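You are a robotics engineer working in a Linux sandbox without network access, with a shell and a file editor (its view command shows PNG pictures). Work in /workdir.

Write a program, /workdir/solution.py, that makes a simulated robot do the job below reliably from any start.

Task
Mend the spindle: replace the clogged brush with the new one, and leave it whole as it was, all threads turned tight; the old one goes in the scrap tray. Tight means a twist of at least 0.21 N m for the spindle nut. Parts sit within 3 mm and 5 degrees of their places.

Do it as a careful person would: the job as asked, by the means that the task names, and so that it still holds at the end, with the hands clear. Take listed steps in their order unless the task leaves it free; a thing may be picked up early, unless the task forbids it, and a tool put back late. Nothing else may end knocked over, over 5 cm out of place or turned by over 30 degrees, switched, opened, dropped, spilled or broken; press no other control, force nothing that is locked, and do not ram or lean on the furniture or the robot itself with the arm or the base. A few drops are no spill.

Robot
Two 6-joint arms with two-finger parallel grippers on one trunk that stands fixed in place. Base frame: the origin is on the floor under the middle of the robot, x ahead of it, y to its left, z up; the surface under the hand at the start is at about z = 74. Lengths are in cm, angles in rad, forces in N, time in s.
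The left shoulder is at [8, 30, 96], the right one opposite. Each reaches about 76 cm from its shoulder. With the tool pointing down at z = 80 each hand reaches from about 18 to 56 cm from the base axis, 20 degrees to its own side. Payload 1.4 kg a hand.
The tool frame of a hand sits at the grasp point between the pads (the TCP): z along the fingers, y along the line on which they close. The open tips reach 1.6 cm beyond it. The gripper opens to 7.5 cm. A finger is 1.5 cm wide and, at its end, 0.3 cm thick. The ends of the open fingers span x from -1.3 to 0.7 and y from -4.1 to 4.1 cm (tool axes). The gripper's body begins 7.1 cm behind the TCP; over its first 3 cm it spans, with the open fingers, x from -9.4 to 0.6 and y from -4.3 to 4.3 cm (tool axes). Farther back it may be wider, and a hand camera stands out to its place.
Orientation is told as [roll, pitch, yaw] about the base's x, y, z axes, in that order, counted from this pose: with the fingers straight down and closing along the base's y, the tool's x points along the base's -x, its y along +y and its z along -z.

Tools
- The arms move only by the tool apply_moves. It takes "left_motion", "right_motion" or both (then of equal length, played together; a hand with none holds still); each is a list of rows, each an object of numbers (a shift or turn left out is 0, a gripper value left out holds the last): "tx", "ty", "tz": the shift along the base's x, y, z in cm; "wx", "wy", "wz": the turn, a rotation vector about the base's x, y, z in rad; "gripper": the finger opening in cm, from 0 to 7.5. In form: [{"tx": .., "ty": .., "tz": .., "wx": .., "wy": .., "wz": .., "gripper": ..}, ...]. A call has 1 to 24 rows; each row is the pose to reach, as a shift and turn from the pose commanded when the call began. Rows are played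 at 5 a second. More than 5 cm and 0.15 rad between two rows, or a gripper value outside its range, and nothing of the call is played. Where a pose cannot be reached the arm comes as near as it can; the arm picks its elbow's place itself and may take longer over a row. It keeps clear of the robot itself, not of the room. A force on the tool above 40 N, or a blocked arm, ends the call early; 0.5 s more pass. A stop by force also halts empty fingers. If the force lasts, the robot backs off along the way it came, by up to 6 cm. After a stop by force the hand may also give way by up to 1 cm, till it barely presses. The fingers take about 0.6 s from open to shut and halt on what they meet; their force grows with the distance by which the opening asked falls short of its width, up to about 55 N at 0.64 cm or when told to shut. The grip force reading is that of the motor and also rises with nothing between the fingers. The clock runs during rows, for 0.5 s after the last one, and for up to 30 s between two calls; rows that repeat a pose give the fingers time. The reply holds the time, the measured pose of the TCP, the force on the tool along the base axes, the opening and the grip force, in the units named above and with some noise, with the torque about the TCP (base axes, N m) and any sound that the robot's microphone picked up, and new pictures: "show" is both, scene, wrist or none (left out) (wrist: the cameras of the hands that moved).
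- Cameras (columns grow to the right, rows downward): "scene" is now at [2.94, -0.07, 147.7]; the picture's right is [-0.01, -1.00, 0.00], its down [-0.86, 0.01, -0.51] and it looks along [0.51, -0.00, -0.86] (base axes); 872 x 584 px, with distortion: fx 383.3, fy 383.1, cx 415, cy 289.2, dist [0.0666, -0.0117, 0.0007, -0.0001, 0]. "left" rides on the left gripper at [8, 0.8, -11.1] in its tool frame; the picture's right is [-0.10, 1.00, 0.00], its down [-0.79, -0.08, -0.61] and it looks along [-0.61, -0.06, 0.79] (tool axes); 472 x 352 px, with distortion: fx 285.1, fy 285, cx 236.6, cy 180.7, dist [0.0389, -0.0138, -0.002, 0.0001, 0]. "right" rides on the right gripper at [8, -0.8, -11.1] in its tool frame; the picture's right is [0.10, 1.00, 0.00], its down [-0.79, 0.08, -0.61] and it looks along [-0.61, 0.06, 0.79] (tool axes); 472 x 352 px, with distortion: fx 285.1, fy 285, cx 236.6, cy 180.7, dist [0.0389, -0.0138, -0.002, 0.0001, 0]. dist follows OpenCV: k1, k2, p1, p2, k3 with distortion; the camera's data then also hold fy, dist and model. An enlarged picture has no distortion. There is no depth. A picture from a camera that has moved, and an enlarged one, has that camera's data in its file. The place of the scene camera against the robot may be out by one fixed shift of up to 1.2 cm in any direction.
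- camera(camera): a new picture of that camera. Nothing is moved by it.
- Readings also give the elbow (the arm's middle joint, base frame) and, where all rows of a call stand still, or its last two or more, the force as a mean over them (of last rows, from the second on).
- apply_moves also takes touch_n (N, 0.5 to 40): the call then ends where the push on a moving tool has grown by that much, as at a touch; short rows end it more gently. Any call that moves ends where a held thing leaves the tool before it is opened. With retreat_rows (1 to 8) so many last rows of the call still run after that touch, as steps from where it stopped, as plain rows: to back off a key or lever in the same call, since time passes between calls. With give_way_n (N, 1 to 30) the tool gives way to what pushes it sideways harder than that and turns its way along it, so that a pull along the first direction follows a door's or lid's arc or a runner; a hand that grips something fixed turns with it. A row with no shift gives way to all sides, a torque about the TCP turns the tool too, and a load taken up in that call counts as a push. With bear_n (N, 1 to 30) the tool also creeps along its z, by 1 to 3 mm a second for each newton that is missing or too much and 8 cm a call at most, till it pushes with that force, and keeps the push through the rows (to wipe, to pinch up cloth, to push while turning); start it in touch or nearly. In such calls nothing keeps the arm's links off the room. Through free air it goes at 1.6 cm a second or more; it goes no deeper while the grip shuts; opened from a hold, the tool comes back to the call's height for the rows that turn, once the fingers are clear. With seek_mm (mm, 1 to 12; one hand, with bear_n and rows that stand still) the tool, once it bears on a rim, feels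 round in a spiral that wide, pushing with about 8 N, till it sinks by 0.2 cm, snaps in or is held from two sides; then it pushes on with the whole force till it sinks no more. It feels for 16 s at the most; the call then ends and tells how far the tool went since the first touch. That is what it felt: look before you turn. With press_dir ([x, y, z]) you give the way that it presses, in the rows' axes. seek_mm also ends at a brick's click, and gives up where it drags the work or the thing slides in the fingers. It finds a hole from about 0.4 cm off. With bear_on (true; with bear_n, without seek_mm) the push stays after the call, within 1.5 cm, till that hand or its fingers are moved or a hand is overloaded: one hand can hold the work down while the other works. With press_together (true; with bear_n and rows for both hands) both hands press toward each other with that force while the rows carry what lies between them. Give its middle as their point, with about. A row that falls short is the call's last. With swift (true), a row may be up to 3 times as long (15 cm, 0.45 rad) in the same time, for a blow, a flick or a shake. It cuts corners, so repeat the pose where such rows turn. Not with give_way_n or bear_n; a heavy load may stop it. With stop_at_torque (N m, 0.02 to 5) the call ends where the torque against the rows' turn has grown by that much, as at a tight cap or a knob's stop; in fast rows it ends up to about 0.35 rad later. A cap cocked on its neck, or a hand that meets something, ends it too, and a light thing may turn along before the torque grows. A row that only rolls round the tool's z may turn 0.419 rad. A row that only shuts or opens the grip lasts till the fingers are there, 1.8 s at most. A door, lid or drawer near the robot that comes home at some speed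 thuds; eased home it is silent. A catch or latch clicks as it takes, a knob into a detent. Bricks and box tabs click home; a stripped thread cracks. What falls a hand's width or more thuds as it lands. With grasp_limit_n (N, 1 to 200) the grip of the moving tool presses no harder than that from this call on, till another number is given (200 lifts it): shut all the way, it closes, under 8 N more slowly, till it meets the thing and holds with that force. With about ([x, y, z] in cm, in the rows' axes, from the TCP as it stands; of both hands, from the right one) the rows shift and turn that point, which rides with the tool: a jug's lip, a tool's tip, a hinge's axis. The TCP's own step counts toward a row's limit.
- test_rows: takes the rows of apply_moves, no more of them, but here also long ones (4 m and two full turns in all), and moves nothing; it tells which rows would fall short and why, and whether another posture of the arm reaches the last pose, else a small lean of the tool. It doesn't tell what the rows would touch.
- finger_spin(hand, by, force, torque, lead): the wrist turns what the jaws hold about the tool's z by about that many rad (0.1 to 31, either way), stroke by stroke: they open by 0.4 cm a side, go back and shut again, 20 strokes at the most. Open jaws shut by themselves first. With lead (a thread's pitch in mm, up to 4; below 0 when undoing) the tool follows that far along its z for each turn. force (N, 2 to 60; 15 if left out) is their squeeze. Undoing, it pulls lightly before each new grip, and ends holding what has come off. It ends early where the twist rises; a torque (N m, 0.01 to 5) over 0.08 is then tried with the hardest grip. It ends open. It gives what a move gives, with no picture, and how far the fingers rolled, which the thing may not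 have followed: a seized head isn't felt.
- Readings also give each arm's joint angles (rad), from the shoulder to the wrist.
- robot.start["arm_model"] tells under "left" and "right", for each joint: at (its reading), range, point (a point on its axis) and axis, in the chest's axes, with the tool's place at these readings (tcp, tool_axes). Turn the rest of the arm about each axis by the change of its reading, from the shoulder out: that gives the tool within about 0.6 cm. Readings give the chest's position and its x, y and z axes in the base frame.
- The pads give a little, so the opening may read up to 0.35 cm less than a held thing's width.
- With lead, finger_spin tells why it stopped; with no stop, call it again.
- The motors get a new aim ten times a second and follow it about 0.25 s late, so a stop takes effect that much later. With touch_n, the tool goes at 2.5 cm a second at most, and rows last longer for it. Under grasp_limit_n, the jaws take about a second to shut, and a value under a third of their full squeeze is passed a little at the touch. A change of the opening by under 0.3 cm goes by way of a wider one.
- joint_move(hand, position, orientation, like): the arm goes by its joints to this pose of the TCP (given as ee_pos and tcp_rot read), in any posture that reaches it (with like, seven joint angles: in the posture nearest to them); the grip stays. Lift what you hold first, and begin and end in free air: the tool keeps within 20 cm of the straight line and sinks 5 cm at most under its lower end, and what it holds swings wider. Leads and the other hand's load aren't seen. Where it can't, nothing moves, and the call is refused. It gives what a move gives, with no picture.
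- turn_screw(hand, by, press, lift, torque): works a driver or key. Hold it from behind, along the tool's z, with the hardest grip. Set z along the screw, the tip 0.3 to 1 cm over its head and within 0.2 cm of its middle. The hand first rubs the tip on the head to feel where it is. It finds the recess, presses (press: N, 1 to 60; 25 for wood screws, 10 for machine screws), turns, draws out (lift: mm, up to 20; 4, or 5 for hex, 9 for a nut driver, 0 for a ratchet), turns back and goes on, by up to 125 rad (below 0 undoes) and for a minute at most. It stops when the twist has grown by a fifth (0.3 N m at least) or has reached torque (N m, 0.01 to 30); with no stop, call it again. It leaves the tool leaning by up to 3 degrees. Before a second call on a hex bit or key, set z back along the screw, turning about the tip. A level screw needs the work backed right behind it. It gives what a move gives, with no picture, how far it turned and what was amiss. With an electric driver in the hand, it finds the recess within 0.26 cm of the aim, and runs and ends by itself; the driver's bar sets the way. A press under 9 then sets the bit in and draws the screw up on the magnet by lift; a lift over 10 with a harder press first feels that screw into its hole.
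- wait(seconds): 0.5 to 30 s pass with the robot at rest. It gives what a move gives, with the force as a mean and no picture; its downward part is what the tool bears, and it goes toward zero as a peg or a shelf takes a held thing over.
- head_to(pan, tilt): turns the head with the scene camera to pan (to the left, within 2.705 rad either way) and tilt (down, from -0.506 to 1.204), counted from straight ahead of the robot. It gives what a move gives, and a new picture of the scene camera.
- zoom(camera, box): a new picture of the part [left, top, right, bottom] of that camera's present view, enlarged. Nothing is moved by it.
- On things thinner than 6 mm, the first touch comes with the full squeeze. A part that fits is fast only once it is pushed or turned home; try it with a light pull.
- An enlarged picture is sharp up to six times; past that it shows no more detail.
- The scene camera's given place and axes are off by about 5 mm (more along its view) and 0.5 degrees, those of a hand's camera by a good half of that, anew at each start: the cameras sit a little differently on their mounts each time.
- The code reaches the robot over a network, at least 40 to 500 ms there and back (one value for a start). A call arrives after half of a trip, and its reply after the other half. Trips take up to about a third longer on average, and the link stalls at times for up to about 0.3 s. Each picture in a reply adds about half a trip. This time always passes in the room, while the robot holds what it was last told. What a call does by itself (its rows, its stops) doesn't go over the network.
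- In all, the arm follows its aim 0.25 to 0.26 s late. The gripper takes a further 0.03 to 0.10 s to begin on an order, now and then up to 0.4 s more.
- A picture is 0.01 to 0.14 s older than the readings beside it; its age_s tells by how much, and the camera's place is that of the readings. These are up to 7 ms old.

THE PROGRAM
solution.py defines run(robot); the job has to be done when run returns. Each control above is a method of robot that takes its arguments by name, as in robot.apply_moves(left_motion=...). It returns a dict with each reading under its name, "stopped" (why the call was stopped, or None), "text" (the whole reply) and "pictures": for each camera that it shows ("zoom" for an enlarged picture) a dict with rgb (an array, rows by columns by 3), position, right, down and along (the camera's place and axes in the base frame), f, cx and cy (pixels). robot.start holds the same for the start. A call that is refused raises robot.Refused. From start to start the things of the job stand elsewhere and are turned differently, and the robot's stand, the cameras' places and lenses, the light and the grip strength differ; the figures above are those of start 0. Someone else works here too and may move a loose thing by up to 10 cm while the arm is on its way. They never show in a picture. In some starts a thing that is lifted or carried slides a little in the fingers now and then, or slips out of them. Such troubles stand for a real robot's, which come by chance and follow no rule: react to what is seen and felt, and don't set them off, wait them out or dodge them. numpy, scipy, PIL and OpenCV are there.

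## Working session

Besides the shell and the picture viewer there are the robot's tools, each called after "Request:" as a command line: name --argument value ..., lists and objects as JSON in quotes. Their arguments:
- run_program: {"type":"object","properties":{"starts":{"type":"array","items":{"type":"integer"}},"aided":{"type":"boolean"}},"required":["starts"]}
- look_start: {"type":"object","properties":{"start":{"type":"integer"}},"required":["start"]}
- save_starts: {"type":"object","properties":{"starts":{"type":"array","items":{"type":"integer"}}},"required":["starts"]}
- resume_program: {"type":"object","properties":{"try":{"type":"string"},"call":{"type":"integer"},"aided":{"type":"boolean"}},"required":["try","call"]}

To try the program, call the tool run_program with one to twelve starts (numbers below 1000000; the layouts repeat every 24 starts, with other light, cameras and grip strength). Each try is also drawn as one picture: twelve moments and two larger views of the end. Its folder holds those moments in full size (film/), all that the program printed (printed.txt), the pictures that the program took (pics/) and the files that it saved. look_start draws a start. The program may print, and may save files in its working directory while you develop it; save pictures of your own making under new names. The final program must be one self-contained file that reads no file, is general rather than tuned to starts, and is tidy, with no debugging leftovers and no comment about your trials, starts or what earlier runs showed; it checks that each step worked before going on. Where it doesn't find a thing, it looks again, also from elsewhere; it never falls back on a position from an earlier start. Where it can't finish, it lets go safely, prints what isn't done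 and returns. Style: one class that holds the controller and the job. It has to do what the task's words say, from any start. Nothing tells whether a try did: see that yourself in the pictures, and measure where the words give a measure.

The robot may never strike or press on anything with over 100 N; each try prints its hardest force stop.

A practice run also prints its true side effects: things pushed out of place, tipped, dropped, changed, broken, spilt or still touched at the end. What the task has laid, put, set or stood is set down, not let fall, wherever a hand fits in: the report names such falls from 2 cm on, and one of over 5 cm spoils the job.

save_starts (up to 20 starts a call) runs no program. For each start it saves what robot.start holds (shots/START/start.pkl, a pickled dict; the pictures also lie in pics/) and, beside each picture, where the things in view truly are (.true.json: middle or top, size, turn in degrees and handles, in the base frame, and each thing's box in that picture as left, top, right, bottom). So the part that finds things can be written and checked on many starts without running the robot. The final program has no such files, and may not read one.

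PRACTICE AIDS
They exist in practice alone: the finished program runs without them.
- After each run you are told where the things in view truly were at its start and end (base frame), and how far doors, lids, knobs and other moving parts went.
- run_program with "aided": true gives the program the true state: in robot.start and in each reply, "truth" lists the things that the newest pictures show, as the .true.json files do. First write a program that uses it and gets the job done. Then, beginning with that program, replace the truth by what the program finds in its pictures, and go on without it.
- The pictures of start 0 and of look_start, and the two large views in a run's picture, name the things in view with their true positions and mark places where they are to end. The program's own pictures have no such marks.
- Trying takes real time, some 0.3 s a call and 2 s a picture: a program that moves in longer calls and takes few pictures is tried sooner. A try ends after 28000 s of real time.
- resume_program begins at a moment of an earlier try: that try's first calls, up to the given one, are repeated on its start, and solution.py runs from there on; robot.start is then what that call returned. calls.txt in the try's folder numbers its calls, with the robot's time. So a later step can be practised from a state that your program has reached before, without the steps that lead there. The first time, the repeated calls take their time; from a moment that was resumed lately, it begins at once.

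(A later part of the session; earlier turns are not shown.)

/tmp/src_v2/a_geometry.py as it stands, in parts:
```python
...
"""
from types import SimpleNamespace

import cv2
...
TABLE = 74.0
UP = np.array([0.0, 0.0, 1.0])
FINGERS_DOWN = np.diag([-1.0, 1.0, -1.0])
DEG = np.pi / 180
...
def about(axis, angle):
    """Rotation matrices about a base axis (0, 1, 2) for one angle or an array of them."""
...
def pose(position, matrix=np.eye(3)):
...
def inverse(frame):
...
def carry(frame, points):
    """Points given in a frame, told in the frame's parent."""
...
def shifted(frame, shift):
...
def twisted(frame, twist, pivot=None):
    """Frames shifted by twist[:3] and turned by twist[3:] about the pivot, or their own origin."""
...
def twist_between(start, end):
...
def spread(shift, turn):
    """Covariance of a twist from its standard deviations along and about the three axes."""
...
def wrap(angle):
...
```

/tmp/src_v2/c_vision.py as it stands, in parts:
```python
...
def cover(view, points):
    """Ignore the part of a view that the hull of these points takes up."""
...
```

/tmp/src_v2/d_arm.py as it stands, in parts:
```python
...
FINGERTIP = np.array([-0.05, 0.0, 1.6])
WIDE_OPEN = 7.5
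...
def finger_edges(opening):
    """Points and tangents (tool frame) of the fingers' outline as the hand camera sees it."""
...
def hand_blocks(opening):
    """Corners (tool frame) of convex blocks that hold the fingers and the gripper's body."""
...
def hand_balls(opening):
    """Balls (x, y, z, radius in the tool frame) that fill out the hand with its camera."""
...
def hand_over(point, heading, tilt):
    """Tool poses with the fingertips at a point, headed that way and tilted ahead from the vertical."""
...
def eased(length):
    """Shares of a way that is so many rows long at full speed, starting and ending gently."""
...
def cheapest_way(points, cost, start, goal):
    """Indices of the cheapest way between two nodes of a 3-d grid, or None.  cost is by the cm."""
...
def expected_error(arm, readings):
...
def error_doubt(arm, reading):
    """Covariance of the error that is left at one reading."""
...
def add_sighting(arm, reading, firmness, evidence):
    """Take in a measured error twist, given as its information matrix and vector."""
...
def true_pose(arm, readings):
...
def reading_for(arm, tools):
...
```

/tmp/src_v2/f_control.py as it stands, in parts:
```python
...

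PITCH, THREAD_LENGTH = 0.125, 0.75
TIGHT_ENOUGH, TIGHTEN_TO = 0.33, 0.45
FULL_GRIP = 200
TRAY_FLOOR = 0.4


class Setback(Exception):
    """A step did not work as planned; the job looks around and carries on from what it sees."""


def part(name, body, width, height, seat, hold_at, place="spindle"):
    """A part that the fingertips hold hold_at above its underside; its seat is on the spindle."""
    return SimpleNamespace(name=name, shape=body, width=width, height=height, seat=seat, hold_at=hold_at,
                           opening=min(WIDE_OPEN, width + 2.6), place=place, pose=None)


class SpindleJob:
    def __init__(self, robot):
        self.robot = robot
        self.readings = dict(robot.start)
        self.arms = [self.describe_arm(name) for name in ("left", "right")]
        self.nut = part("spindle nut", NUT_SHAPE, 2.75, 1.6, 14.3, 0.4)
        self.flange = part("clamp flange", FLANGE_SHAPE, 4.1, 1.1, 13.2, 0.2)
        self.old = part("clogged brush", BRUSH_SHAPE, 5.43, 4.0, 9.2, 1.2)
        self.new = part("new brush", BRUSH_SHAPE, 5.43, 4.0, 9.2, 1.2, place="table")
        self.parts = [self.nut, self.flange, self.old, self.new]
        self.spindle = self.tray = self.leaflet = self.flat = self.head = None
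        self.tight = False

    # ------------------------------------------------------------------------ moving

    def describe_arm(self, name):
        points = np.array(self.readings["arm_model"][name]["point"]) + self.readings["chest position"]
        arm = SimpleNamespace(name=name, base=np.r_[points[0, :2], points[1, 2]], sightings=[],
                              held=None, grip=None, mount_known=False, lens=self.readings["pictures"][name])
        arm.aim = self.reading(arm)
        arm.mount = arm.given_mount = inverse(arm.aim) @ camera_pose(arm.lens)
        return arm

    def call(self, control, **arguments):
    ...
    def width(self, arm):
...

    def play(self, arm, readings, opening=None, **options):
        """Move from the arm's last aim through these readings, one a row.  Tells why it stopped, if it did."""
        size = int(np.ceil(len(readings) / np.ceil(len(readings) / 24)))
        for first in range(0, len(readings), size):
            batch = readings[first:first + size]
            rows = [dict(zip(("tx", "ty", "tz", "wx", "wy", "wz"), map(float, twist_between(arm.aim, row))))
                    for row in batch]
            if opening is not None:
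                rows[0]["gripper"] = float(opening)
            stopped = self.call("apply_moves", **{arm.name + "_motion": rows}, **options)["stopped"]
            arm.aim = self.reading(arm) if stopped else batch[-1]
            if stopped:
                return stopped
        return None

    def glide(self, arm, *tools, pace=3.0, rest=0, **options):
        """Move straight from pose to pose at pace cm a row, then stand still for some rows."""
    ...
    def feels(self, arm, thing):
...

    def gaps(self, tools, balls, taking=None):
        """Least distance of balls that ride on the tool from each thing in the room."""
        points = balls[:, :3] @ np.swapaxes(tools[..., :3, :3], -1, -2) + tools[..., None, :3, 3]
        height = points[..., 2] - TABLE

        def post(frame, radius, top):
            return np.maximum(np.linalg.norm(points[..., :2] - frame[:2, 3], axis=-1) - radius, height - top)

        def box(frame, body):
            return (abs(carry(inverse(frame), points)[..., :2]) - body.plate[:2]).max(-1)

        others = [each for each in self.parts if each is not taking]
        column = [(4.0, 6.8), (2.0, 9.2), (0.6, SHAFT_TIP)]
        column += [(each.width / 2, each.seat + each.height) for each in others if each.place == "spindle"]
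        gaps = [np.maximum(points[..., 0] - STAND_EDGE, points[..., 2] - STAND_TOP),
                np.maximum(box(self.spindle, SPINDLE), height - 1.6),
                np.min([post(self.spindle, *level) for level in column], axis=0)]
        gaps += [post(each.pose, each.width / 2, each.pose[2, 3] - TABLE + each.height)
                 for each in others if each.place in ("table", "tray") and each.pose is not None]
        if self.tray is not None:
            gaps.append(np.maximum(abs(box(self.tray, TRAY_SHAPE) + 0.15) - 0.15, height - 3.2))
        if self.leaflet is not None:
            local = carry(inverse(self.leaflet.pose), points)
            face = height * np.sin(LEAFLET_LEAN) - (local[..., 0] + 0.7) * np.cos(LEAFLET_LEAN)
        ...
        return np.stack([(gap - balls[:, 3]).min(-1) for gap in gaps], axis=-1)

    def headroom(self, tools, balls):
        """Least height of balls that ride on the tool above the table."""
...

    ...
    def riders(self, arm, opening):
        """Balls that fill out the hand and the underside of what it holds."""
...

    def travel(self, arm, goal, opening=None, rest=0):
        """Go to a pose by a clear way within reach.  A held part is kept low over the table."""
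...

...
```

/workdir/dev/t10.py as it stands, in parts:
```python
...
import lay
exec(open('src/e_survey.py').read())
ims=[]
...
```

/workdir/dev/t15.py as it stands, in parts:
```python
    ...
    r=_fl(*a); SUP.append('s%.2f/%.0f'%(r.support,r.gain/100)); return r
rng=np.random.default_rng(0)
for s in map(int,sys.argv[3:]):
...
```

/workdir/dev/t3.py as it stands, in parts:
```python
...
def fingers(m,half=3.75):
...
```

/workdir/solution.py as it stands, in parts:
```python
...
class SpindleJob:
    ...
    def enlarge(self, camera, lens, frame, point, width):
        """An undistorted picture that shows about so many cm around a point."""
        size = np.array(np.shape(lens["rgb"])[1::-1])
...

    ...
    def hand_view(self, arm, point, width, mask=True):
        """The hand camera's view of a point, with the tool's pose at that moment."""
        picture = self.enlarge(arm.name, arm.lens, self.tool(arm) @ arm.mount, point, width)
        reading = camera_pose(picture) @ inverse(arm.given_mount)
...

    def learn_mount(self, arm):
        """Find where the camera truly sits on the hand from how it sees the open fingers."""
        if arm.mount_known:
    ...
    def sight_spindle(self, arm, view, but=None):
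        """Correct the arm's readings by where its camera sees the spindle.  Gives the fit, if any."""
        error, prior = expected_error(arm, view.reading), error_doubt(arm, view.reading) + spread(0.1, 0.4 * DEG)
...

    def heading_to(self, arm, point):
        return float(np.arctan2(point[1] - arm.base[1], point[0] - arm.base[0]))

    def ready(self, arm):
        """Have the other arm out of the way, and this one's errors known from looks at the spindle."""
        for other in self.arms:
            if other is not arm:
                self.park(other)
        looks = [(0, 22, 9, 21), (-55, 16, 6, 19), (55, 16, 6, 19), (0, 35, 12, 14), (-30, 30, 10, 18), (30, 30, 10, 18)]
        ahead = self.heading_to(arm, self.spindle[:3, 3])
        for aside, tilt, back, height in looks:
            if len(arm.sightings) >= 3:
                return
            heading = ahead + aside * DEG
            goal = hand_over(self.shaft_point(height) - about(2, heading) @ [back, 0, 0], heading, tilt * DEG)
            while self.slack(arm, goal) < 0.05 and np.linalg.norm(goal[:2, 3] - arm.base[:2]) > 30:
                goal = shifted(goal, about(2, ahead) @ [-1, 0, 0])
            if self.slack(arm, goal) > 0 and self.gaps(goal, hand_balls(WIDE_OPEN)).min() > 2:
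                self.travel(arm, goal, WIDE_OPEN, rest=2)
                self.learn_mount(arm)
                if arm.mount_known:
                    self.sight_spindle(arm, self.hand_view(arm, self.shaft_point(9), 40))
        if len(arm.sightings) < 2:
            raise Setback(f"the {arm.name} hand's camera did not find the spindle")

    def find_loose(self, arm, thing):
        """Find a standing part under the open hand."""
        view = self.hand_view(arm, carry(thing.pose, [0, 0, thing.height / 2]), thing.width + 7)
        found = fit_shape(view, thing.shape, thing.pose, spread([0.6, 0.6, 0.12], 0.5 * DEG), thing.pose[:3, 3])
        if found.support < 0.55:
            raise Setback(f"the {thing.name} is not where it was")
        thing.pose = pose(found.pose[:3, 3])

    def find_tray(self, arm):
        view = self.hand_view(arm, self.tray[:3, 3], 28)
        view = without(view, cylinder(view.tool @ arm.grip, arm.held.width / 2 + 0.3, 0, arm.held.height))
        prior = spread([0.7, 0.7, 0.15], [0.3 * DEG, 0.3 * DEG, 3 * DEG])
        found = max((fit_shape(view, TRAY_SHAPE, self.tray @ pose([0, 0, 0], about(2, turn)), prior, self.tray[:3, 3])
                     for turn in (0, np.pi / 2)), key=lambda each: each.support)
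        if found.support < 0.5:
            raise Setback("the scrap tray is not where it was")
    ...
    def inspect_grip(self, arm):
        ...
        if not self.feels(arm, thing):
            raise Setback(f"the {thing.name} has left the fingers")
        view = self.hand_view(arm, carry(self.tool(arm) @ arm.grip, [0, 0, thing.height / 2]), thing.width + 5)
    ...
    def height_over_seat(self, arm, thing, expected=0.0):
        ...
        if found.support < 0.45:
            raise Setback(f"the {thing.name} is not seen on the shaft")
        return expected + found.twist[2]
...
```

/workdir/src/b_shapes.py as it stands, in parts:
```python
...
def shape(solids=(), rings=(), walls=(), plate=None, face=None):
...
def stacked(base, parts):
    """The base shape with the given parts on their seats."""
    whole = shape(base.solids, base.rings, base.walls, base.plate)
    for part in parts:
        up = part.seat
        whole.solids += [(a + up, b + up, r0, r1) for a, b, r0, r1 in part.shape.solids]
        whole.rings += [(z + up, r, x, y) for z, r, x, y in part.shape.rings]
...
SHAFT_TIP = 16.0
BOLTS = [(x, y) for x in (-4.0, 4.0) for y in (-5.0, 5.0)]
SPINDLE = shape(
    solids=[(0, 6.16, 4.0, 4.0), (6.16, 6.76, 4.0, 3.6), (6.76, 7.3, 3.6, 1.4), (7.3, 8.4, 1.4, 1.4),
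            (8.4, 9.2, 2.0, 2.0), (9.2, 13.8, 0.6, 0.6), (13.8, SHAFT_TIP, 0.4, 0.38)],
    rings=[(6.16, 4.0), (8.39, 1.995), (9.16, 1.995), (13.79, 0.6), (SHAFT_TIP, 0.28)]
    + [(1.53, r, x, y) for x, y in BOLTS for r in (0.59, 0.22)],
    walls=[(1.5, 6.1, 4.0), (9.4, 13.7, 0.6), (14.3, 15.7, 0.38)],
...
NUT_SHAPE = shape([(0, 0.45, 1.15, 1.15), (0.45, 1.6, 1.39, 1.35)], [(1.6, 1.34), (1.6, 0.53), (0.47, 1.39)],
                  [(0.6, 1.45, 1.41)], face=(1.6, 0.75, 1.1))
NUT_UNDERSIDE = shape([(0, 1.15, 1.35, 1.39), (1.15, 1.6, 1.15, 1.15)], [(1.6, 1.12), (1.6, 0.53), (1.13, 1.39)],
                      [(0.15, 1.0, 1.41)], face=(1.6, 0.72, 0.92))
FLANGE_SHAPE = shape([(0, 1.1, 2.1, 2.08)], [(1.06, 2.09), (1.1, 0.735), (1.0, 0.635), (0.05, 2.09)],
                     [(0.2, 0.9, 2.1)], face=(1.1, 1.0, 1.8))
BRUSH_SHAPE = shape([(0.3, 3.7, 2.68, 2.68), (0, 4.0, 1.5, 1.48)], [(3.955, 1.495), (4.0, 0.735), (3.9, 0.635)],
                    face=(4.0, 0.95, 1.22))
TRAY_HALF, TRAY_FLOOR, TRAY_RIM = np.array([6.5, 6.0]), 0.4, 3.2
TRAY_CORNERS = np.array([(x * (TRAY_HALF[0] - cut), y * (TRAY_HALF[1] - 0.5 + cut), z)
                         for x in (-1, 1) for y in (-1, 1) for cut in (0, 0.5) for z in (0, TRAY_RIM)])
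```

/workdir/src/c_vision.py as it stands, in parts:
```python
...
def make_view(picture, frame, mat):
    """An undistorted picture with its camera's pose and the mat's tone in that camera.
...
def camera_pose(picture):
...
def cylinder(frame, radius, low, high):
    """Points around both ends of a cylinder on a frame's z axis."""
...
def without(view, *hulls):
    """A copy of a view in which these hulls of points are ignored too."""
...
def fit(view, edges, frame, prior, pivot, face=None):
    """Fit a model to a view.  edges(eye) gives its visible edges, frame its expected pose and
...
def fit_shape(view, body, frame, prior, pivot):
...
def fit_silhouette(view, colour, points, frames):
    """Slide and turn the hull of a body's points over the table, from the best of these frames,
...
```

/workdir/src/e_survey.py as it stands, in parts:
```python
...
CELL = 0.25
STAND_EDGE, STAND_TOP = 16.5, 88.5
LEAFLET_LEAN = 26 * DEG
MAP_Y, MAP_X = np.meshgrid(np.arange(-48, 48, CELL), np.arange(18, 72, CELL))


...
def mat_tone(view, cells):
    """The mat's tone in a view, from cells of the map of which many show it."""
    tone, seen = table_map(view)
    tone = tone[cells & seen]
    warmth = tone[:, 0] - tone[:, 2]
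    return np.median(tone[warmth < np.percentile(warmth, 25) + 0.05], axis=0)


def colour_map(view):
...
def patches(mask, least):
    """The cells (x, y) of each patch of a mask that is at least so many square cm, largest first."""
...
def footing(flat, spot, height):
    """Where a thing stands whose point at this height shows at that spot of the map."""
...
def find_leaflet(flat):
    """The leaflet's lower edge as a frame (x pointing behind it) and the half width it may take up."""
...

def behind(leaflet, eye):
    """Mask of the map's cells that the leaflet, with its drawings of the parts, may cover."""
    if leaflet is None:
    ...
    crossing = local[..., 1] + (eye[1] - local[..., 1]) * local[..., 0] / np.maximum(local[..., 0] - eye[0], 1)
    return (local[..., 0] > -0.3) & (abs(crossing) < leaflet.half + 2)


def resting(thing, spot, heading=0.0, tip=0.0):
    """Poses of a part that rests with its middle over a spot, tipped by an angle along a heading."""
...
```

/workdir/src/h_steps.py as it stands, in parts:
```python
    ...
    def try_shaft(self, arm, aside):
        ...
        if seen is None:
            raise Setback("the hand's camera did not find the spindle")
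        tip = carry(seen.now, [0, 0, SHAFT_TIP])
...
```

```bash
cd /workdir && sed -i 's/^rng=np.random.default_rng(0)/import d15; d15.fit_shape=fit_shape; d15.fit_silhouette=fit_silhouette\nrng=np.random.default_rng(0)/' dev/t15.py && (python dev/t15.py 15 head 12 14 16 17 18 > /tmp/o1 2>&1 &  python dev/t15.py 15 head 20 21 22 23 > /tmp/o2 2>&1; wait); cat /tmp/o1 /tmp/o2 | cut -c1-170;  python dev/t15.py 15 'hand6 cl,hand15 cl' 18 21;  python dev/t15.py 15 'hand6 sp' 12 17 18 20 22 23
```

```text
12 head spindle true tilt 0 yaw 14.0 | ('tilt 1 az 168', [0.4, -0.6, 0.9]) s0.68/46 s0.60/41 0.76 0.58 0.78 0.58 0.82 0.58 0.34 0.29 2.6s
12 head clamp f true tilt 153 yaw 13.0 | ('tilt 26 az -90', [0.5, -0.7, 0.7]) s0.85/102 s0.76/92 0.34 0.36 0.85 0.34 1.7s
12 head clogged true tilt 180 yaw -32.0 | ('tilt 0 az 164', [1.0, -0.8, 0.2]) s0.87/203 s0.85/198 0.77 0.76 0.78 0.16 1.3s
12 head new bru true tilt 0 yaw 133.0 | ('tilt 0 az -122', [0.4, -0.5, 0.8]) s0.86/187 s0.75/157 0.75 0.78 0.81 0.20 1.4s
14 head spindle true tilt 0 yaw 0.0 | ('tilt 0 az -168', [0.9, 0.7, 0.1]) s0.75/42 s0.64/35 0.84 0.57 0.84 0.58 0.86 0.59 0.35 0.29 2.5s
14 head clamp f true tilt 0 yaw -86.0 | ('tilt 0 az 121', [0.9, 0.8, 0.2]) s0.87/79 s0.77/70 0.86 0.86 0.87 0.38 1.3s
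14 head clogged true tilt 90 yaw 161.0 | None s0.67/365 s0.64/349 0.20 0.12 0.22 0.13 1.1s
14 head new bru true tilt 90 yaw 57.0 | ('tilt 90 az 146', [1.1, 0.8, -0.2]) s0.77/130 s0.72/121 0.11 0.00 0.03 0.82 1.1s
16 head clamp f true tilt 180 yaw -147.0 | ('tilt 1 az -13', [-0.8, 1.1, -0.4]) s0.87/108 s0.55/66 0.81 0.82 0.83 0.25 1.2s
16 head clogged true tilt 180 yaw 35.0 | ('tilt 0 az 21', [-0.7, 0.8, -0.1]) s0.84/242 s0.82/235 0.68 0.70 0.72 0.02 1.2s
16 head new bru true tilt 180 yaw 110.0 | ('tilt 0 az 29', [-0.5, 1.0, -0.5]) s0.79/150 s0.80/151 0.84 0.83 0.83 0.08 1.2s
17 head spindle true tilt 0 yaw -123.0 | ('tilt 0 az 176', [0.4, 0.2, 0.1]) s0.71/40 s0.74/43 0.81 0.53 0.82 0.54 0.82 0.55 0.30 0.22 2.5s
17 head clamp f true tilt 0 yaw -96.0 | ('tilt 0 az 55', [0.4, 0.2, -0.1]) s0.88/97 s0.82/91 0.84 0.85 0.85 0.33 1.3s
17 head clogged true tilt 0 yaw -127.0 | ('tilt 0 az 34', [0.5, 0.2, -0.1]) s0.88/251 s0.83/236 0.70 0.68 0.69 0.02 1.2s
17 head new bru true tilt 180 yaw 150.0 | ('tilt 0 az 67', [0.5, 0.1, 0.0]) s0.88/223 s0.82/204 0.75 0.75 0.75 0.00 1.2s
18 head spindle true tilt 0 yaw -61.0 | ('tilt 0 az -135', [0.4, 0.4, 0.2]) s0.56/12 s0.61/16 0.68 0.52 0.68 0.53 0.70 0.52 0.24 0.23 2.3s
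18 head clamp f true tilt 90 yaw 11.0 | None s0.36/-16 s0.73/26 0.13 0.09 0.28 0.00 1.6s
18 head clogged true tilt 0 yaw 63.0 | ('tilt 0 az 172', [0.4, 0.4, 0.0]) s0.89/153 s0.85/145 0.74 0.72 0.73 0.14 1.4s
18 head new bru true tilt 90 yaw -89.0 | ('tilt 90 az -179', [0.4, 0.5, -0.1]) s0.73/105 s0.82/127 0.07 0.00 0.11 0.82 1.2s
20 head spindle true tilt 0 yaw -29.0 | ('tilt 1 az -138', [0.0, -0.3, 0.9]) s0.68/23 s0.70/24 0.81 0.61 0.83 0.61 0.87 0.61 0.35 0.31 2.6s
20 head clamp f true tilt 180 yaw -127.0 | ('tilt 1 az -172', [0.4, -0.1, 0.4]) s0.90/70 s0.76/59 0.86 0.88 0.89 0.39 1.5s
20 head clogged true tilt 166 yaw -26.0 | ('tilt 13 az 1', [0.5, -0.4, 0.3]) s0.72/110 s0.70/110 0.06 0.50 0.84 0.10 1.4s
20 head new bru true tilt 90 yaw -55.0 | ('tilt 89 az -146', [0.3, -0.1, 0.1]) s0.74/95 s0.81/110 0.00 0.00 0.00 0.76 1.4s
21 head clamp f true tilt 180 yaw -101.0 | ('tilt 1 az 128', [0.2, 0.2, 0.4]) s0.89/91 s0.79/80 0.84 0.84 0.85 0.36 1.6s
21 head clogged true tilt 90 yaw -73.0 | ('tilt 89 az -164', [0.1, 0.1, 0.1]) s0.69/111 s0.79/140 0.16 0.00 0.19 0.73 1.3s
21 head new bru true tilt 90 yaw -5.0 | None s0.91/123 s0.91/122 0.00 0.12 0.27 0.07 1.2s
22 head spindle true tilt 0 yaw 3.0 | ('tilt 0 az 153', [-0.0, -0.3, 0.1]) s0.71/31 s0.75/34 0.84 0.58 0.84 0.58 0.85 0.59 0.38 0.36 2.6s
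22 head clamp f true tilt 0 yaw -129.0 | ('tilt 0 az 107', [0.1, -0.1, 0.1]) s0.89/71 s0.80/64 0.87 0.87 0.87 0.37 1.4s
22 head clogged true tilt 180 yaw -48.0 | ('tilt 0 az 16', [0.1, -0.1, -0.0]) s0.90/144 s0.90/144 0.76 0.75 0.76 0.03 1.3s
22 head new bru true tilt 180 yaw 10.0 | ('tilt 0 az 5', [0.0, -0.2, 0.0]) s0.88/130 s0.83/122 0.85 0.87 0.87 0.03 1.3s
23 head spindle true tilt 0 yaw -4.0 | ('tilt 2 az -154', [1.1, -0.4, 0.9]) s0.73/29 s0.70/29 0.71 0.57 0.75 0.57 0.80 0.57 0.31 0.12 2.3s
23 head clamp f true tilt 0 yaw -67.0 | ('tilt 0 az 167', [1.4, -0.3, 0.3]) s0.85/66 s0.71/54 0.73 0.73 0.74 0.36 1.3s
23 head clogged true tilt 0 yaw -123.0 | ('tilt 0 az 137', [1.5, -0.4, 0.1]) s0.89/134 s0.76/114 0.79 0.78 0.80 0.18 1.2s
23 head new bru true tilt 0 yaw 39.0 | ('tilt 0 az 145', [1.0, -0.5, 0.1]) s0.86/139 s0.79/126 0.86 0.87 0.88 0.03 1.2s
18 hand15 clamp true tilt 90 yaw 11.0 | None s0.57/4 s0.81/10 0.17 0.15 0.14 0.25 0.7s
18 hand6 clamp  true tilt 90 yaw 11.0 | ('tilt 89 az 101', [0.3, 0.5, -0.2]) s0.65/44 s0.84/71 0.21 0.25 0.25 0.68 0.8s
18 hand15 clogg true tilt 0 yaw 63.0 | ('tilt 0 az -71', [0.4, 0.4, -0.2]) s0.89/28 s0.82/26 0.68 0.73 0.73 0.18 0.5s
18 hand6 clogge true tilt 0 yaw 63.0 | ('tilt 0 az -0', [0.3, 0.3, -0.2]) s0.90/218 s0.84/201 0.70 0.69 0.70 0.13 0.7s
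21 hand15 clogg true tilt 90 yaw -73.0 | ('tilt 90 az -161', [0.0, 0.1, 0.0]) s0.88/29 s0.92/30 0.04 0.09 0.08 0.00 0.4s
21 hand6 clogge true tilt 90 yaw -73.0 | ('tilt 89 az -163', [0.2, 0.1, -0.2]) s0.76/153 s0.81/170 0.13 0.03 0.03 0.72 0.6s
12 hand6 spindl true tilt 0 yaw 14.0 | ('tilt 0 az -135', [0.8, -0.6, 0.2]) s0.66/38 s0.67/40 0.74 0.49 0.74 0.48 0.74 0.49 0.34 0.28 1.4s
17 hand6 spindl true tilt 0 yaw -123.0 | ('tilt 0 az -152', [0.3, 0.3, -0.0]) s0.68/33 s0.70/35 0.80 0.48 0.79 0.47 0.79 0.50 0.35 0.36 1.4s
18 hand6 spindl true tilt 0 yaw -61.0 | ('tilt 0 az 75', [0.2, 0.4, -0.0]) s0.59/19 s0.62/24 0.56 0.39 0.56 0.40 0.56 0.39 0.23 0.26 1.4s
20 hand6 spindl true tilt 0 yaw -29.0 | ('tilt 0 az 156', [0.5, -0.2, 0.0]) s0.71/36 s0.72/38 0.84 0.49 0.84 0.50 0.84 0.49 0.36 0.33 1.3s
22 hand6 spindl true tilt 0 yaw 3.0 | ('tilt 0 az 173', [-0.2, -0.3, 0.1]) s0.67/35 s0.67/37 0.81 0.53 0.81 0.52 0.81 0.52 0.34 0.32 1.3s
23 hand6 spindl true tilt 0 yaw -4.0 | ('tilt 0 az 152', [1.1, -0.3, 0.0]) s0.69/33 s0.67/32 0.77 0.48 0.77 0.47 0.78 0.44 0.32 0.10 1.2s
```

```bash
cd /workdir && python - <<'EOF'
p='src/e_survey.py'; s=open(p).read()
a=s.index("def resting(thing")
s=s[:a]+'''# ---------------------------------------------------------------------------- loose parts

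def resting(thing, spot, heading=0.0, tip=0.0):
    """Poses of a part that rests with its middle over a spot, tipped by an angle along a heading."""
    height = thing.height / 2 * abs(np.cos(tip)) + thing.width / 2 * abs(np.sin(tip))
    return pose(spot + UP * height, about(2, heading) @ about(1, -tip)) @ pose(UP * -thing.height / 2)


def turned_over(thing):
    return pose(UP * thing.height, about(0, np.pi))


def middle_of(thing, frame):
    return carry(frame, UP * thing.height / 2)


def hull_of(thing, frame, margin):
    return cylinder(frame, thing.width / 2 + margin, -margin, thing.height + margin)


def grip_on(thing, tilt, tip=0.0):
    """A part's pose in a hand that takes it at this tilt while it is tipped so."""
    frame = resting(thing, np.zeros(3), 0.0, tip)
    return inverse(hand_over(middle_of(thing, frame) - UP * thing.depth, 0.0, tilt)) @ frame


def squared(thing, grip):
    """The same grip, told with the part's y axis on the closing line and, if both of its
    ends are alike, with its top toward the hand."""
    if thing.underside is None and grip[2, 2] > 0:
        grip = grip @ turned_over(thing)
    across = np.cross([0, 1, 0], grip[:3, 2])
    across /= np.linalg.norm(across)
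    return pose(grip[:3, 3], np.c_[across, np.cross(grip[:3, 2], across), grip[:3, 2]])


def upright_tilt(grip):
    """The tilt of the hand at which a part in this grip is upright."""
    return float(np.arctan2(-grip[0, 2], -grip[2, 2]))


def recognise(view, thing, spot):
    """The pose of a loose part near a spot, however it lies; None if the view does not show it."""
    points = np.vstack([cylinder(np.eye(4), radius, low, high) for low, high, radius, _ in thing.shape.solids])
    over = turned_over(thing)
    standing = fit_silhouette(view, thing.colour, points, [resting(thing, spot)])
    lying = fit_silhouette(view, thing.colour, points, resting(thing, spot, np.arange(12) * np.pi / 12, np.pi / 2))
    middle, toward = middle_of(thing, lying.pose), view.pose[:3, 3] - spot
    trials = [(resting(thing, spot), spread([0.6, 0.6, 0.15], 0.5 * DEG)),
              (standing.pose, spread([0.3, 0.3, 0.25], 0.5 * DEG)),
              (shifted(standing.pose, UP * 0.5), spread(0.5, 10 * DEG))]
    for turn in np.array([0, -30, 30, -60, 60, 90]) * DEG:
        frame = twisted(lying.pose, np.array([0, 0, 0, 0, 0, turn]), middle)
        trials.append((frame if frame[:3, 2] @ toward > 0 else frame @ over,
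                       spread([0.4, 0.4, 0.3], [2 * DEG, 2 * DEG, 10 * DEG])))
    sides = [(thing.shape, np.eye(4))] + ([(thing.underside, over)] if thing.underside else [])
    best, to_beat = None, 0.5
    for frame, prior in trials:
        for body, turn in sides:
            found = fit_shape(view, body, frame, prior, middle_of(thing, frame))
            if found.support > to_beat:
                best, to_beat = found.pose @ turn, found.support + 0.04
        if to_beat > 0.74:
            break
    if best is None and thing.underside is None and lying.support > 0.72 and lying.gain > standing.gain:
        return lying.pose
    return best
'''
open(p,'w').write(s)

p='src/f_control.py'; s=open(p).read()
a=s.index("PITCH, THREAD_LENGTH"); b=s.index("    # ------------------------------------------------------------------------ moving")
s=s[:a]+'''PITCH, THREAD_LENGTH = 0.125, 0.75
TIGHT_ENOUGH, TIGHTEN_TO = 0.33, 0.45
FULL_GRIP = 200
LEAST_TILT, MOST_TILT = -38 * DEG, 45 * DEG
ROUNDS, STEPS = 14, 30


class Setback(Exception):
    """A step did not work as planned; the job looks around and carries on from what it sees."""


def part(name, body, colour, width, height, seat, depth, place="spindle", goal="spindle", underside=None):
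    """A round part.  Its seat is its height on the spindle; the fingertips reach to a depth below its middle.
    Its place is one of spindle, hand, table, tray and lost; rise is how high it sits above its seat."""
    return SimpleNamespace(name=name, shape=body, underside=underside, colour=colour, width=width, height=height,
                           seat=seat, depth=depth, opening=min(WIDE_OPEN, width + 2.6), goal=goal,
                           place=place, pose=None, rise=0.0, home=False)


class SpindleJob:
    def __init__(self, robot):
        self.robot = robot
        self.readings = dict(robot.start)
        self.arms = [self.describe_arm(name) for name in ("left", "right")]
        self.new = part("new brush", BRUSH_SHAPE, "red", 5.43, 4.0, 9.2, 0.8, place="lost")
        self.old = part("clogged brush", BRUSH_SHAPE, "dark", 5.43, 4.0, 9.2, 0.8, goal="tray")
        self.flange = part("clamp flange", FLANGE_SHAPE, "blue", 4.1, 1.1, 13.2, 0.35)
        self.nut = part("spindle nut", NUT_SHAPE, "grey", 2.75, 1.6, 14.3, 0.4, underside=NUT_UNDERSIDE)
        self.parts = [self.new, self.old, self.flange, self.nut]
        self.head = SimpleNamespace(lens=None, correction=np.eye(4), mat=None, first_tone=None)
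        self.spindle = self.tray = self.leaflet = self.free_mat = None

'''+s[b:]
s=s.replace('''                              held=None, grip=None, mount_known=False, lens=self.readings["pictures"][name])''',
'''                              held=None, grip=None, mat=None, mount_known=False,
                              lens=self.readings["pictures"][name])''')
a=s.index("    def gaps(self"); b=s.index("    def headroom(")
s=s[:a]+'''    def loose(self, but=None):
        return [each for each in self.parts if each.place in ("table", "tray") and each is not but]

    def gaps(self, tools, balls, taking=None):
        """Least distance of balls that ride on the tool from each thing in the room, the spindle's column first."""
        points = balls[:, :3] @ np.swapaxes(tools[..., :3, :3], -1, -2) + tools[..., None, :3, 3]
        height = points[..., 2] - TABLE

        def post(point, radius, top):
            return np.maximum(np.linalg.norm(points[..., :2] - point[:2], axis=-1) - radius, height - top)

        def box(frame, half):
            return (abs(carry(inverse(frame), points)[..., :2]) - half).max(-1)

        column = [(4.0, 6.8), (2.0, 9.2), (0.6, SHAFT_TIP)]
        column += [(each.width / 2, each.seat + each.rise + each.height) for each in self.parts
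                   if each.place in ("spindle", "lost") and each is not taking]
        plate = [np.maximum(box(self.spindle, SPINDLE.plate[:2]), height - SPINDLE.plate[3])]
        plate += [post(carry(self.spindle, [x, y, 0]), 0.6, 1.55) for x, y in BOLTS]
        gaps = [np.min([post(self.shaft_point(0), *level) for level in column], axis=0), np.min(plate, axis=0),
                np.maximum(points[..., 0] - STAND_EDGE, points[..., 2] - STAND_TOP)]
        for each in self.loose(but=taking):
            hull, middle = hull_of(each, each.pose, 0.0), middle_of(each, each.pose)
            gaps.append(post(middle, np.linalg.norm((hull - middle)[:, :2], axis=1).max(), hull[:, 2].max() - TABLE))
        if self.tray is not None:
            gaps.append(np.maximum(abs(box(self.tray, TRAY_HALF) + 0.15) - 0.15, height - TRAY_RIM))
        if self.leaflet is not None:
            local = carry(inverse(self.leaflet.pose), points)
            face = height * np.sin(LEAFLET_LEAN) - (local[..., 0] + 0.7) * np.cos(LEAFLET_LEAN)
            gaps.append(np.max([face, height - 27, abs(local[..., 1]) - self.leaflet.half], axis=0))
        return np.stack([(gap - balls[:, 3]).min(-1) for gap in gaps], axis=-1)

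'''+s[b:]
a=s.index("    def travel(self")
s=s[:a]+'''    def heading_to(self, arm, point):
        return float(np.arctan2(point[1] - arm.base[1], point[0] - arm.base[0]))

    def hand_heading(self, arm):
        tool = self.tool(arm)
        return float(np.arctan2(-tool[0, 1], tool[1, 1]))

    def route(self, arm, goal, balls, easing):
        """Tool poses, one a row, on the best clear way to a pose; None if there is none.  A held part is
        kept low over the table.  easing (0 to 1) tells how far the hand takes an easy tilt on the way."""
        ends = np.array([true_pose(arm, arm.aim), goal])
        angles = Rotation.from_matrix(ends[:, :3, :3] @ FINGERS_DOWN).as_euler("xyz")
        ahead = np.array([self.heading_to(arm, end[:3, 3]) for end in ends])
        angles[:, 2] = ahead + wrap(angles[:, 2] - ahead)

        def tools_at(ways):
            """Poses for rows of: the share of the way across, the height, a pull toward the shoulder."""
            blend = np.c_[1 - ways[:, 0], ways[:, 0]]
            points, turns = blend @ ends[:, :3, 3], blend @ angles
            turns[:, 1] -= easing * np.sin(np.pi * ways[:, 0]) ** 0.5 * (turns[:, 1] + 20 * DEG)
            back = (arm.base - points)[:, :2]
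            points = np.c_[points[:, :2] + back * (ways[:, 2] / np.linalg.norm(back, axis=1))[:, None], ways[:, 1]]
            return pose(points, Rotation.from_euler("xyz", turns).as_matrix() @ FINGERS_DOWN)

        across = np.linalg.norm(ends[1, :2, 3] - ends[0, :2, 3])
        shares = np.linspace(0, 1, 2 + int(max(across / 1.6, np.ptp(angles, axis=0).max() / 0.12, 16 * easing)))
        heights = np.unique(np.r_[TABLE + np.arange(3, 28, 1.5), ends[:, 2, 3]])
        grid = np.stack(np.meshgrid(shares, heights, np.arange(0, 12.1, 2), indexing="ij"), axis=-1)
        first, last = (0, heights.searchsorted(ends[0, 2, 3]), 0), (-1, heights.searchsorted(ends[1, 2, 3]), 0)
        tools = tools_at(grid.reshape(-1, 3)).reshape(grid.shape[:3] + (4, 4))
        gaps, slack, above = self.gaps(tools, balls), self.slack(arm, tools), self.headroom(tools, balls)
        cost = 1 + 3 * (np.maximum(0, 1.8 - gaps) ** 2).sum(-1) + 40 * np.maximum(0, 0.08 - slack)
        cost += abs(above - 4.5) / 3 if arm.held else np.maximum(0, 7 - above) / 2
        cost[(gaps < np.minimum(0.5, np.minimum(gaps[first], gaps[last]) - 0.1)).any(-1)
             | (slack < min(0.0, slack[first], slack[last])) | (above < min(1.5, above[first], above[last]))] = np.inf
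        way = cheapest_way(tools[..., :3, 3], cost, first, last)
        if way is None:
            return None
        way = grid[tuple(way.T)]
        way[1:-1] = gaussian_filter1d(way, 0.7, axis=0, mode="nearest")[1:-1]
        way = np.array([np.interp(np.arange(0, len(way) - 0.99, 0.125), np.arange(len(way)), each) for each in way.T])
        tools = tools_at(way.T)
        steps = np.array([twist_between(a, b) for a, b in zip(tools, tools[1:])])
        rows = np.maximum(np.linalg.norm(steps[:, :3], axis=1) / (2.0 if arm.held else 3.2),
                          np.linalg.norm(steps[:, 3:], axis=1) / 0.12)
        reached = np.r_[0, np.cumsum(rows + 1e-6)]
        return tools[np.minimum(reached.searchsorted(eased(reached[-1]) * reached[-1]), len(tools) - 1)]

    def travel(self, arm, goal, opening=None, rest=0):
        """Go to a pose by a clear way within reach."""
        balls = self.riders(arm, opening)
        tools = self.route(arm, goal, balls, 0)
        if tools is None:
            tools = self.route(arm, goal, balls, 1)
        if tools is None:
            raise Setback("there is no clear way for the hand")
        rows = list(reading_for(arm, tools))
        stopped = self.play(arm, rows + rows[-1:] * rest, opening)
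        if stopped:
            raise Setback(f"the hand was stopped on its way ({stopped})")
        lag = twist_between(arm.aim, self.reading(arm))
        if rest:
            arm.aim = twisted(arm.aim, lag * (1.0 if np.linalg.norm(lag[:3]) > 1.5 else 0.2))

    def park(self, arm):
        heading = np.sign(arm.base[1]) * 30 * DEG
        goal = hand_over(arm.base + about(2, heading) @ [23, 0, 0], heading, 10 * DEG)
        if np.linalg.norm(self.tool(arm)[:3, 3] - goal[:3, 3]) < 4:
            return
        if self.spindle is None:
            self.glide(arm, goal, pace=4.0)
        else:
            self.travel(arm, goal)
'''
s=s.replace('''    def play(self, arm, readings, opening=None, **options):
        """Move from the arm's last aim through these readings, one a row.  Tells why it stopped, if it did."""
        size = int(np.ceil(len(readings) / np.ceil(len(readings) / 24)))
''','''    def play(self, arm, readings, opening=None, **options):
        """Move from the arm's last aim through these readings, one a row.  Tells why it stopped, if it did."""
        size = int(np.ceil(len(readings) / np.ceil(len(readings) / 24)))
''')
open(p,'w').write(s)
EOF
cat > src/g_seeing.py <<'EOF'

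    # ------------------------------------------------------------------------ seeing

    def enlarge(self, camera, lens, frame, point, width):
        """An undistorted picture that shows about so many cm around a point."""
        size = np.array(np.shape(lens["rgb"])[1::-1])
        local = carry(inverse(frame), point)
        depth = max(local[2], 1.0)
        half = size / size[0] * np.clip(lens["f"] * width / depth, size[0] / 6, size[0]) / 2
        middle = np.clip([lens["cx"], lens["cy"]] + lens["f"] * local[:2] / depth, half, size - half)
        box = [int(round(value)) for value in np.r_[middle - half, middle + half]]
        return self.call("zoom", camera=camera, box=box)["pictures"]["zoom"]

    def head_view(self, point, width):
        head = self.head
        picture = self.enlarge("scene", head.lens, head.correction @ camera_pose(head.lens), point, width)
        view = make_view(picture, head.correction @ camera_pose(picture), head.mat)
        return without(view, [(x, y, STAND_TOP - 0.5) for x in (5, STAND_EDGE) for y in (-45, 45)])

    def hand_view(self, arm, point, width, mask=True):
        """The hand camera's view of a point, with the tool's pose at that moment.
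        The hand and what it holds are masked, unless told otherwise."""
        picture = self.enlarge(arm.name, arm.lens, self.tool(arm) @ arm.mount, point, width)
        reading = camera_pose(picture) @ inverse(arm.given_mount)
        tool = true_pose(arm, reading)
        view = make_view(picture, tool @ arm.mount, arm.mat)
        view.tool, view.reading = tool, reading
        return without(view, *[carry(tool, block) for block in hand_blocks(self.width(arm)) if mask])

    def view_past_load(self, arm, point, width):
        view = self.hand_view(arm, point, width)
        return without(view, hull_of(arm.held, view.tool @ arm.grip, 0.25))

    def without_known(self, view, but=None):
        """A view in which the spindle's column and the other loose parts are masked."""
        column = [cylinder(self.spindle, max(r0, r1) + 0.1, max(low, 1.2), high)
                  for low, high, r0, r1 in self.spindle_shape().solids]
        hulls = column + [hull_of(each, each.pose, 0.1) for each in self.loose(but)]
        return without(view, *[hull for hull in hulls if carry(inverse(view.pose), hull)[:, 2].min() > 1])

    def learn_mount(self, arm):
        """Find where the camera truly sits on the hand from how it sees the open fingers."""
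        if arm.mount_known:
            return
        view = self.hand_view(arm, self.tool(arm)[:3, 3], 16, mask=False)
        edges = finger_edges(self.width(arm))
        found = fit(view, lambda eye: edges, view.tool, spread(0.3, 0.25 * DEG), view.tool[:3, 3])
        if found.support > 0.65:
            arm.mount, arm.mount_known = inverse(found.pose) @ view.pose, True

    def shaft_point(self, height):
        return carry(self.spindle, [0, 0, height])

    def spindle_shape(self, but=None):
        return stacked(SPINDLE, [each for each in self.parts if each.place == "spindle" and each is not but])

    def sight_spindle(self, arm, view, but=None):
        """Correct the arm's readings by where its camera sees the spindle.  Gives the fit, if any."""
        error, prior = expected_error(arm, view.reading), error_doubt(arm, view.reading) + spread(0.1, 0.4 * DEG)
        found = fit_shape(view, self.spindle_shape(but), self.spindle, prior, view.tool[:3, 3])
        if found.support < 0.5:
            return None
        firmness = np.linalg.inv(found.cov) - np.linalg.inv(prior)
        measured = twist_between(view.reading, self.spindle @ inverse(found.pose) @ view.tool)
        evidence = np.linalg.inv(found.cov) @ (measured - error) + firmness @ error
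        soften = np.linalg.inv(np.eye(6) + firmness @ spread(0.03, 0.08 * DEG))
        add_sighting(arm, view.reading, soften @ firmness, soften @ evidence)
        found.now = true_pose(arm, view.reading) @ inverse(view.tool) @ found.pose
        return found

    def go_to_look(self, arm, point, aside, tilt, back):
        """Bring the open fingers to some cm short of a point, headed so many degrees aside from the way
        to it, or as near to that as the arm reaches.  False if there is no room there."""
        ahead = self.heading_to(arm, point)
        heading = ahead + aside * DEG
        for short in range(15):
            fingertips = point - about(2, heading) @ [back, 0, 0] - about(2, ahead) @ [short, 0, 0]
            goal = hand_over(fingertips, heading, tilt * DEG)
            if self.slack(arm, goal) > 0.05 and self.gaps(goal, hand_balls(WIDE_OPEN)).min() > 2:
                self.travel(arm, goal, WIDE_OPEN, rest=2)
                return True
        return False

    def ready(self, arm):
        """Have the other arm out of the way, and this one's errors known from looks at the spindle."""
        for other in self.arms:
            if other is not arm:
                self.park(other)
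        for height, *stance in [(21, 0, 22, 9), (19, -55, 16, 6), (19, 55, 16, 6),
                                (14, 0, 35, 12), (18, -30, 30, 10), (18, 30, 30, 10)]:
            if len(arm.sightings) < 3 and self.go_to_look(arm, self.shaft_point(height), *stance):
                self.learn_mount(arm)
                view = self.hand_view(arm, self.shaft_point(9), 40)
                if arm.mount_known and self.sight_spindle(arm, view) and arm.mat is None:
                    arm.mat = mat_tone(self.without_known(view), self.free_mat)
        if len(arm.sightings) < 2 or arm.mat is None:
            raise Setback(f"the {arm.name} hand's camera did not find the spindle")

    def inspect_grip(self, arm):
        """See how the held part lies between the fingers.  False if the camera cannot make it out."""
        thing = arm.held
        if not self.feels(arm, thing):
            raise Setback(f"the {thing.name} has left the fingers")
        if not -90 * DEG < upright_tilt(arm.grip) < 38 * DEG:
            return False
        view = self.hand_view(arm, middle_of(thing, self.tool(arm) @ arm.grip), thing.width + 5)
        axes = block_diag(view.tool[:3, :3], view.tool[:3, :3])
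        best = None
        for slide, turn in ((0.35, 5), (0.8, 10), (0.8, 25)):
            prior = axes @ spread([slide, 0.06, slide], np.array([1, turn, 1]) * DEG) @ axes.T
            found = fit_shape(view, thing.shape, view.tool @ arm.grip, prior, carry(view.tool, FINGERTIP))
            if found.support > (best.support + 0.05 if best else 0.45):
                best = found
            if best and best.support > 0.62:
                break
        if best:
            arm.grip = squared(thing, inverse(view.tool) @ best.pose)
        return best is not None

    def see_on_shaft(self, arm, thing, *rises):
        """Look for a part on the shaft, near one of these heights above its seat, and note where it is."""
        view = self.hand_view(arm, self.shaft_point(thing.seat - 1 + np.mean(rises)), 17 + np.ptp(rises))
        low, high = thing.seat + min(rises) - 0.3, thing.seat + max(rises) + thing.height + 0.4
        seen = self.sight_spindle(arm, without(view, cylinder(self.spindle, thing.width / 2 + 0.2, low, high)), thing)
        if seen is None:
            raise Setback("the hand's camera did not find the spindle")
        frames = [seen.pose @ pose(UP * (thing.seat + rise)) for rise in rises]
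        prior = spread([0.02, 0.02, 0.35], 0.7 * DEG)
        found = max((fit_shape(view, thing.shape, frame, prior, frame[:3, 3]) for frame in frames),
                    key=lambda each: each.support)
        if found.support < 0.45:
            thing.place = "lost"
            return False
        thing.place, thing.rise = "spindle", carry(inverse(seen.pose), found.pose[:3, 3])[2] - thing.seat
        return True

    def check_on_shaft(self, arm, thing, rise):
        if not self.see_on_shaft(arm, thing, rise):
            raise Setback(f"the {thing.name} is not seen on the shaft")

    def see_loose(self, look, thing, spot):
        """Look for a part near a spot, in a view taken by look(point, width), and note where it is."""
        view = look(spot + UP * thing.height / 2, thing.width + 9)
        found = recognise(self.without_known(view, but=thing), thing, spot)
        if found is None:
            return False
        thing.pose, thing.place, thing.rise, thing.home = found, "table", 0.0, False
        if self.tray is not None:
            hull = carry(inverse(self.tray), hull_of(thing, found, -0.6))
            if (abs(hull[:, :2]) < TRAY_HALF).all():
                thing.place = "tray"
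        return True

    def likely_spots(self, view, thing, cells=True):
        """Spots where a view shows a patch of a part's colour and size."""
        flat = colour_map(self.without_known(view, but=thing))
        mask = flat.masks[thing.colour] & cells & ~behind(self.leaflet, flat.eye, thing.height)
        size = thing.width * (thing.width + thing.height) / 1.3
        found = [each for each in patches(mask, size / 5) if len(each) * CELL ** 2 < 5 * size]
        found.sort(key=lambda each: abs(np.log(len(each) * CELL ** 2 / size)))
        return [footing(flat, each.mean(0), thing.height / 2) for each in found[:4]]

    def see_tray(self, view, guess):
        frames = guess @ pose(np.zeros(3), about(2, np.arange(12) * np.pi / 12))
        found = fit_silhouette(view, "yellow", TRAY_CORNERS, frames)
        if found.support > 0.75:
            self.tray = found.pose
        return found.support > 0.75

    def find_spindle(self):
        """Find the spindle with the head camera, and correct that camera's place by it."""
        head, prior = self.head, spread(0.7, np.array([0.3, 0.3, 3]) * DEG)
        for pan, tilt in ((0.0, 1.05), (0.0, 0.92), (0.2, 1.0), (-0.2, 1.0)):
            head.lens = self.call("head_to", pan=pan, tilt=tilt)["pictures"]["scene"]
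            view = self.head_view(MAT_MIDDLE, 105)
            view.mat = head.mat = mat_tone(view, np.hypot(MAP_X - MAT_MIDDLE[0], MAP_Y / 2) < 14)
            flat = colour_map(view)
            green = flat.masks["green"] & ~behind(find_leaflet(flat), flat.eye, 0.0)
            for cells in sorted(patches(green, 50), key=lambda each: abs(each[:, 1].mean()))[:3]:
                middle, _, angle = cv2.minAreaRect(cells.astype(np.float32))
                guess = pose(footing(flat, np.array(middle), 0.8), about(2, ((angle + 45) % 90 - 45) * DEG))
                view = self.head_view(carry(guess, UP * 7), 36)
                found = fit_shape(view, self.spindle_shape(), guess, prior, guess[:3, 3])
                if found.support > 0.5:
                    turn = about(2, np.arctan2(found.pose[1, 0], found.pose[0, 0]))
                    self.spindle = pose(np.r_[found.pose[:2, 3], TABLE], turn)
                    head.correction = self.spindle @ inverse(found.pose)
                    return
        raise Setback("the spindle is not to be seen")

    def survey(self):
        """With both arms out of the way, see from the head where everything is."""
        for arm in self.arms:
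            self.learn_mount(arm)
            self.park(arm)
        if self.spindle is None:
            self.find_spindle()
        view = self.head_view(MAT_MIDDLE, 105)
        flat = colour_map(view)
        self.leaflet = find_leaflet(flat) or self.leaflet
        clear = ~behind(self.leaflet, flat.eye, 0.0)
        self.free_mat = flat.masks["mat"] & clear
        if self.head.first_tone is None:
            self.head.first_tone = flat.tone
        self.tray = None
        for cells in patches(flat.masks["yellow"] & clear, 40)[:2]:
            guess = pose(footing(flat, cells.mean(0), TRAY_RIM / 2))
            if self.see_tray(self.head_view(guess[:3, 3], 34), guess):
                break
        sought = [each for each in self.parts if each.place != "spindle"]
        for thing in sought:
            thing.place = "lost"
        changed = abs(flat.tone - self.head.first_tone).max(-1) > 0.12
        for thing in sought:
            spots = self.likely_spots(view, thing, changed if thing in (self.old, self.nut) else True)
            if not any(self.see_loose(self.head_view, thing, spot) for spot in spots) and spots:
                thing.pose = pose(spots[0])

    def search(self, thing):
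        """Look with the hand cameras for a part that the head did not see: on the shaft, then all around."""
        arms = sorted(self.arms, key=lambda arm: (not arm.sightings, np.linalg.norm(arm.base - self.shaft_point(0))))
        self.ready(arms[0])
        rises = np.arange(0, SHAFT_TIP - thing.seat - 0.3, 0.75)
        for aside in (0, 40):
            if self.go_to_look(arms[0], self.shaft_point(SHAFT_TIP + 3), aside, 15, 3):
                if self.see_on_shaft(arms[0], thing, *rises):
                    return
        points = [self.shaft_point(0) + [x, y, 0] for x, y in ((7, 0), (-10, 0), (0, -18), (0, 18))]
        points = [frame[:3, 3] for frame in (thing.pose, self.tray) if frame is not None] + points
        for arm in arms:
            self.ready(arm)
            look = partial(self.hand_view, arm)
            for point, aside in product(points, (-60, 0, 60)):
                if self.go_to_look(arm, np.r_[point[:2], TABLE + 14], aside, 0, 5):
                    spots = self.likely_spots(look(point, 90), thing)
                    if any(self.see_loose(look, thing, spot) for spot in spots):
                        return
        raise Setback(f"the {thing.name} is nowhere to be seen")
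EOF
python - <<'EOF'
p='/workdir/src/e_survey.py'; s=open(p).read()
s=s.replace('''def behind(leaflet, eye):
    """Mask of the map's cells that the leaflet, with its drawings of the parts, may cover."""''','''def behind(leaflet, eye, margin):
    """Mask of the map's cells that the leaflet, with its drawings of the parts, may cover,
    less a margin along its lower edge."""''')
s=s.replace("return (local[..., 0] > -0.3) &","return (local[..., 0] > 0.4 * margin - 0.3) &")
s=s.replace("LEAFLET_LEAN = 26 * DEG\n","LEAFLET_LEAN = 26 * DEG\nMAT_MIDDLE = np.array([38.0, 0.0, TABLE])\n")
s=s.replace('''    tone = tone[cells & seen]
''','''    tone = tone[cells & seen]
    if len(tone) < 100:
        return None
''')
open(p,'w').write(s)
p='/workdir/src/a_geometry.py'; s=open(p).read()
s=s.replace("from types import SimpleNamespace\n","from functools import partial\nfrom itertools import product\nfrom types import SimpleNamespace\n")
open(p,'w').write(s)
p='/workdir/src/b_shapes.py'; s=open(p).read()
s=s.replace("up = part.seat\n","up = part.seat + part.rise\n").replace("with the given parts on their seats","with the given parts on its shaft")
open(p,'w').write(s)
EOF
```

```text
(no output)
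```

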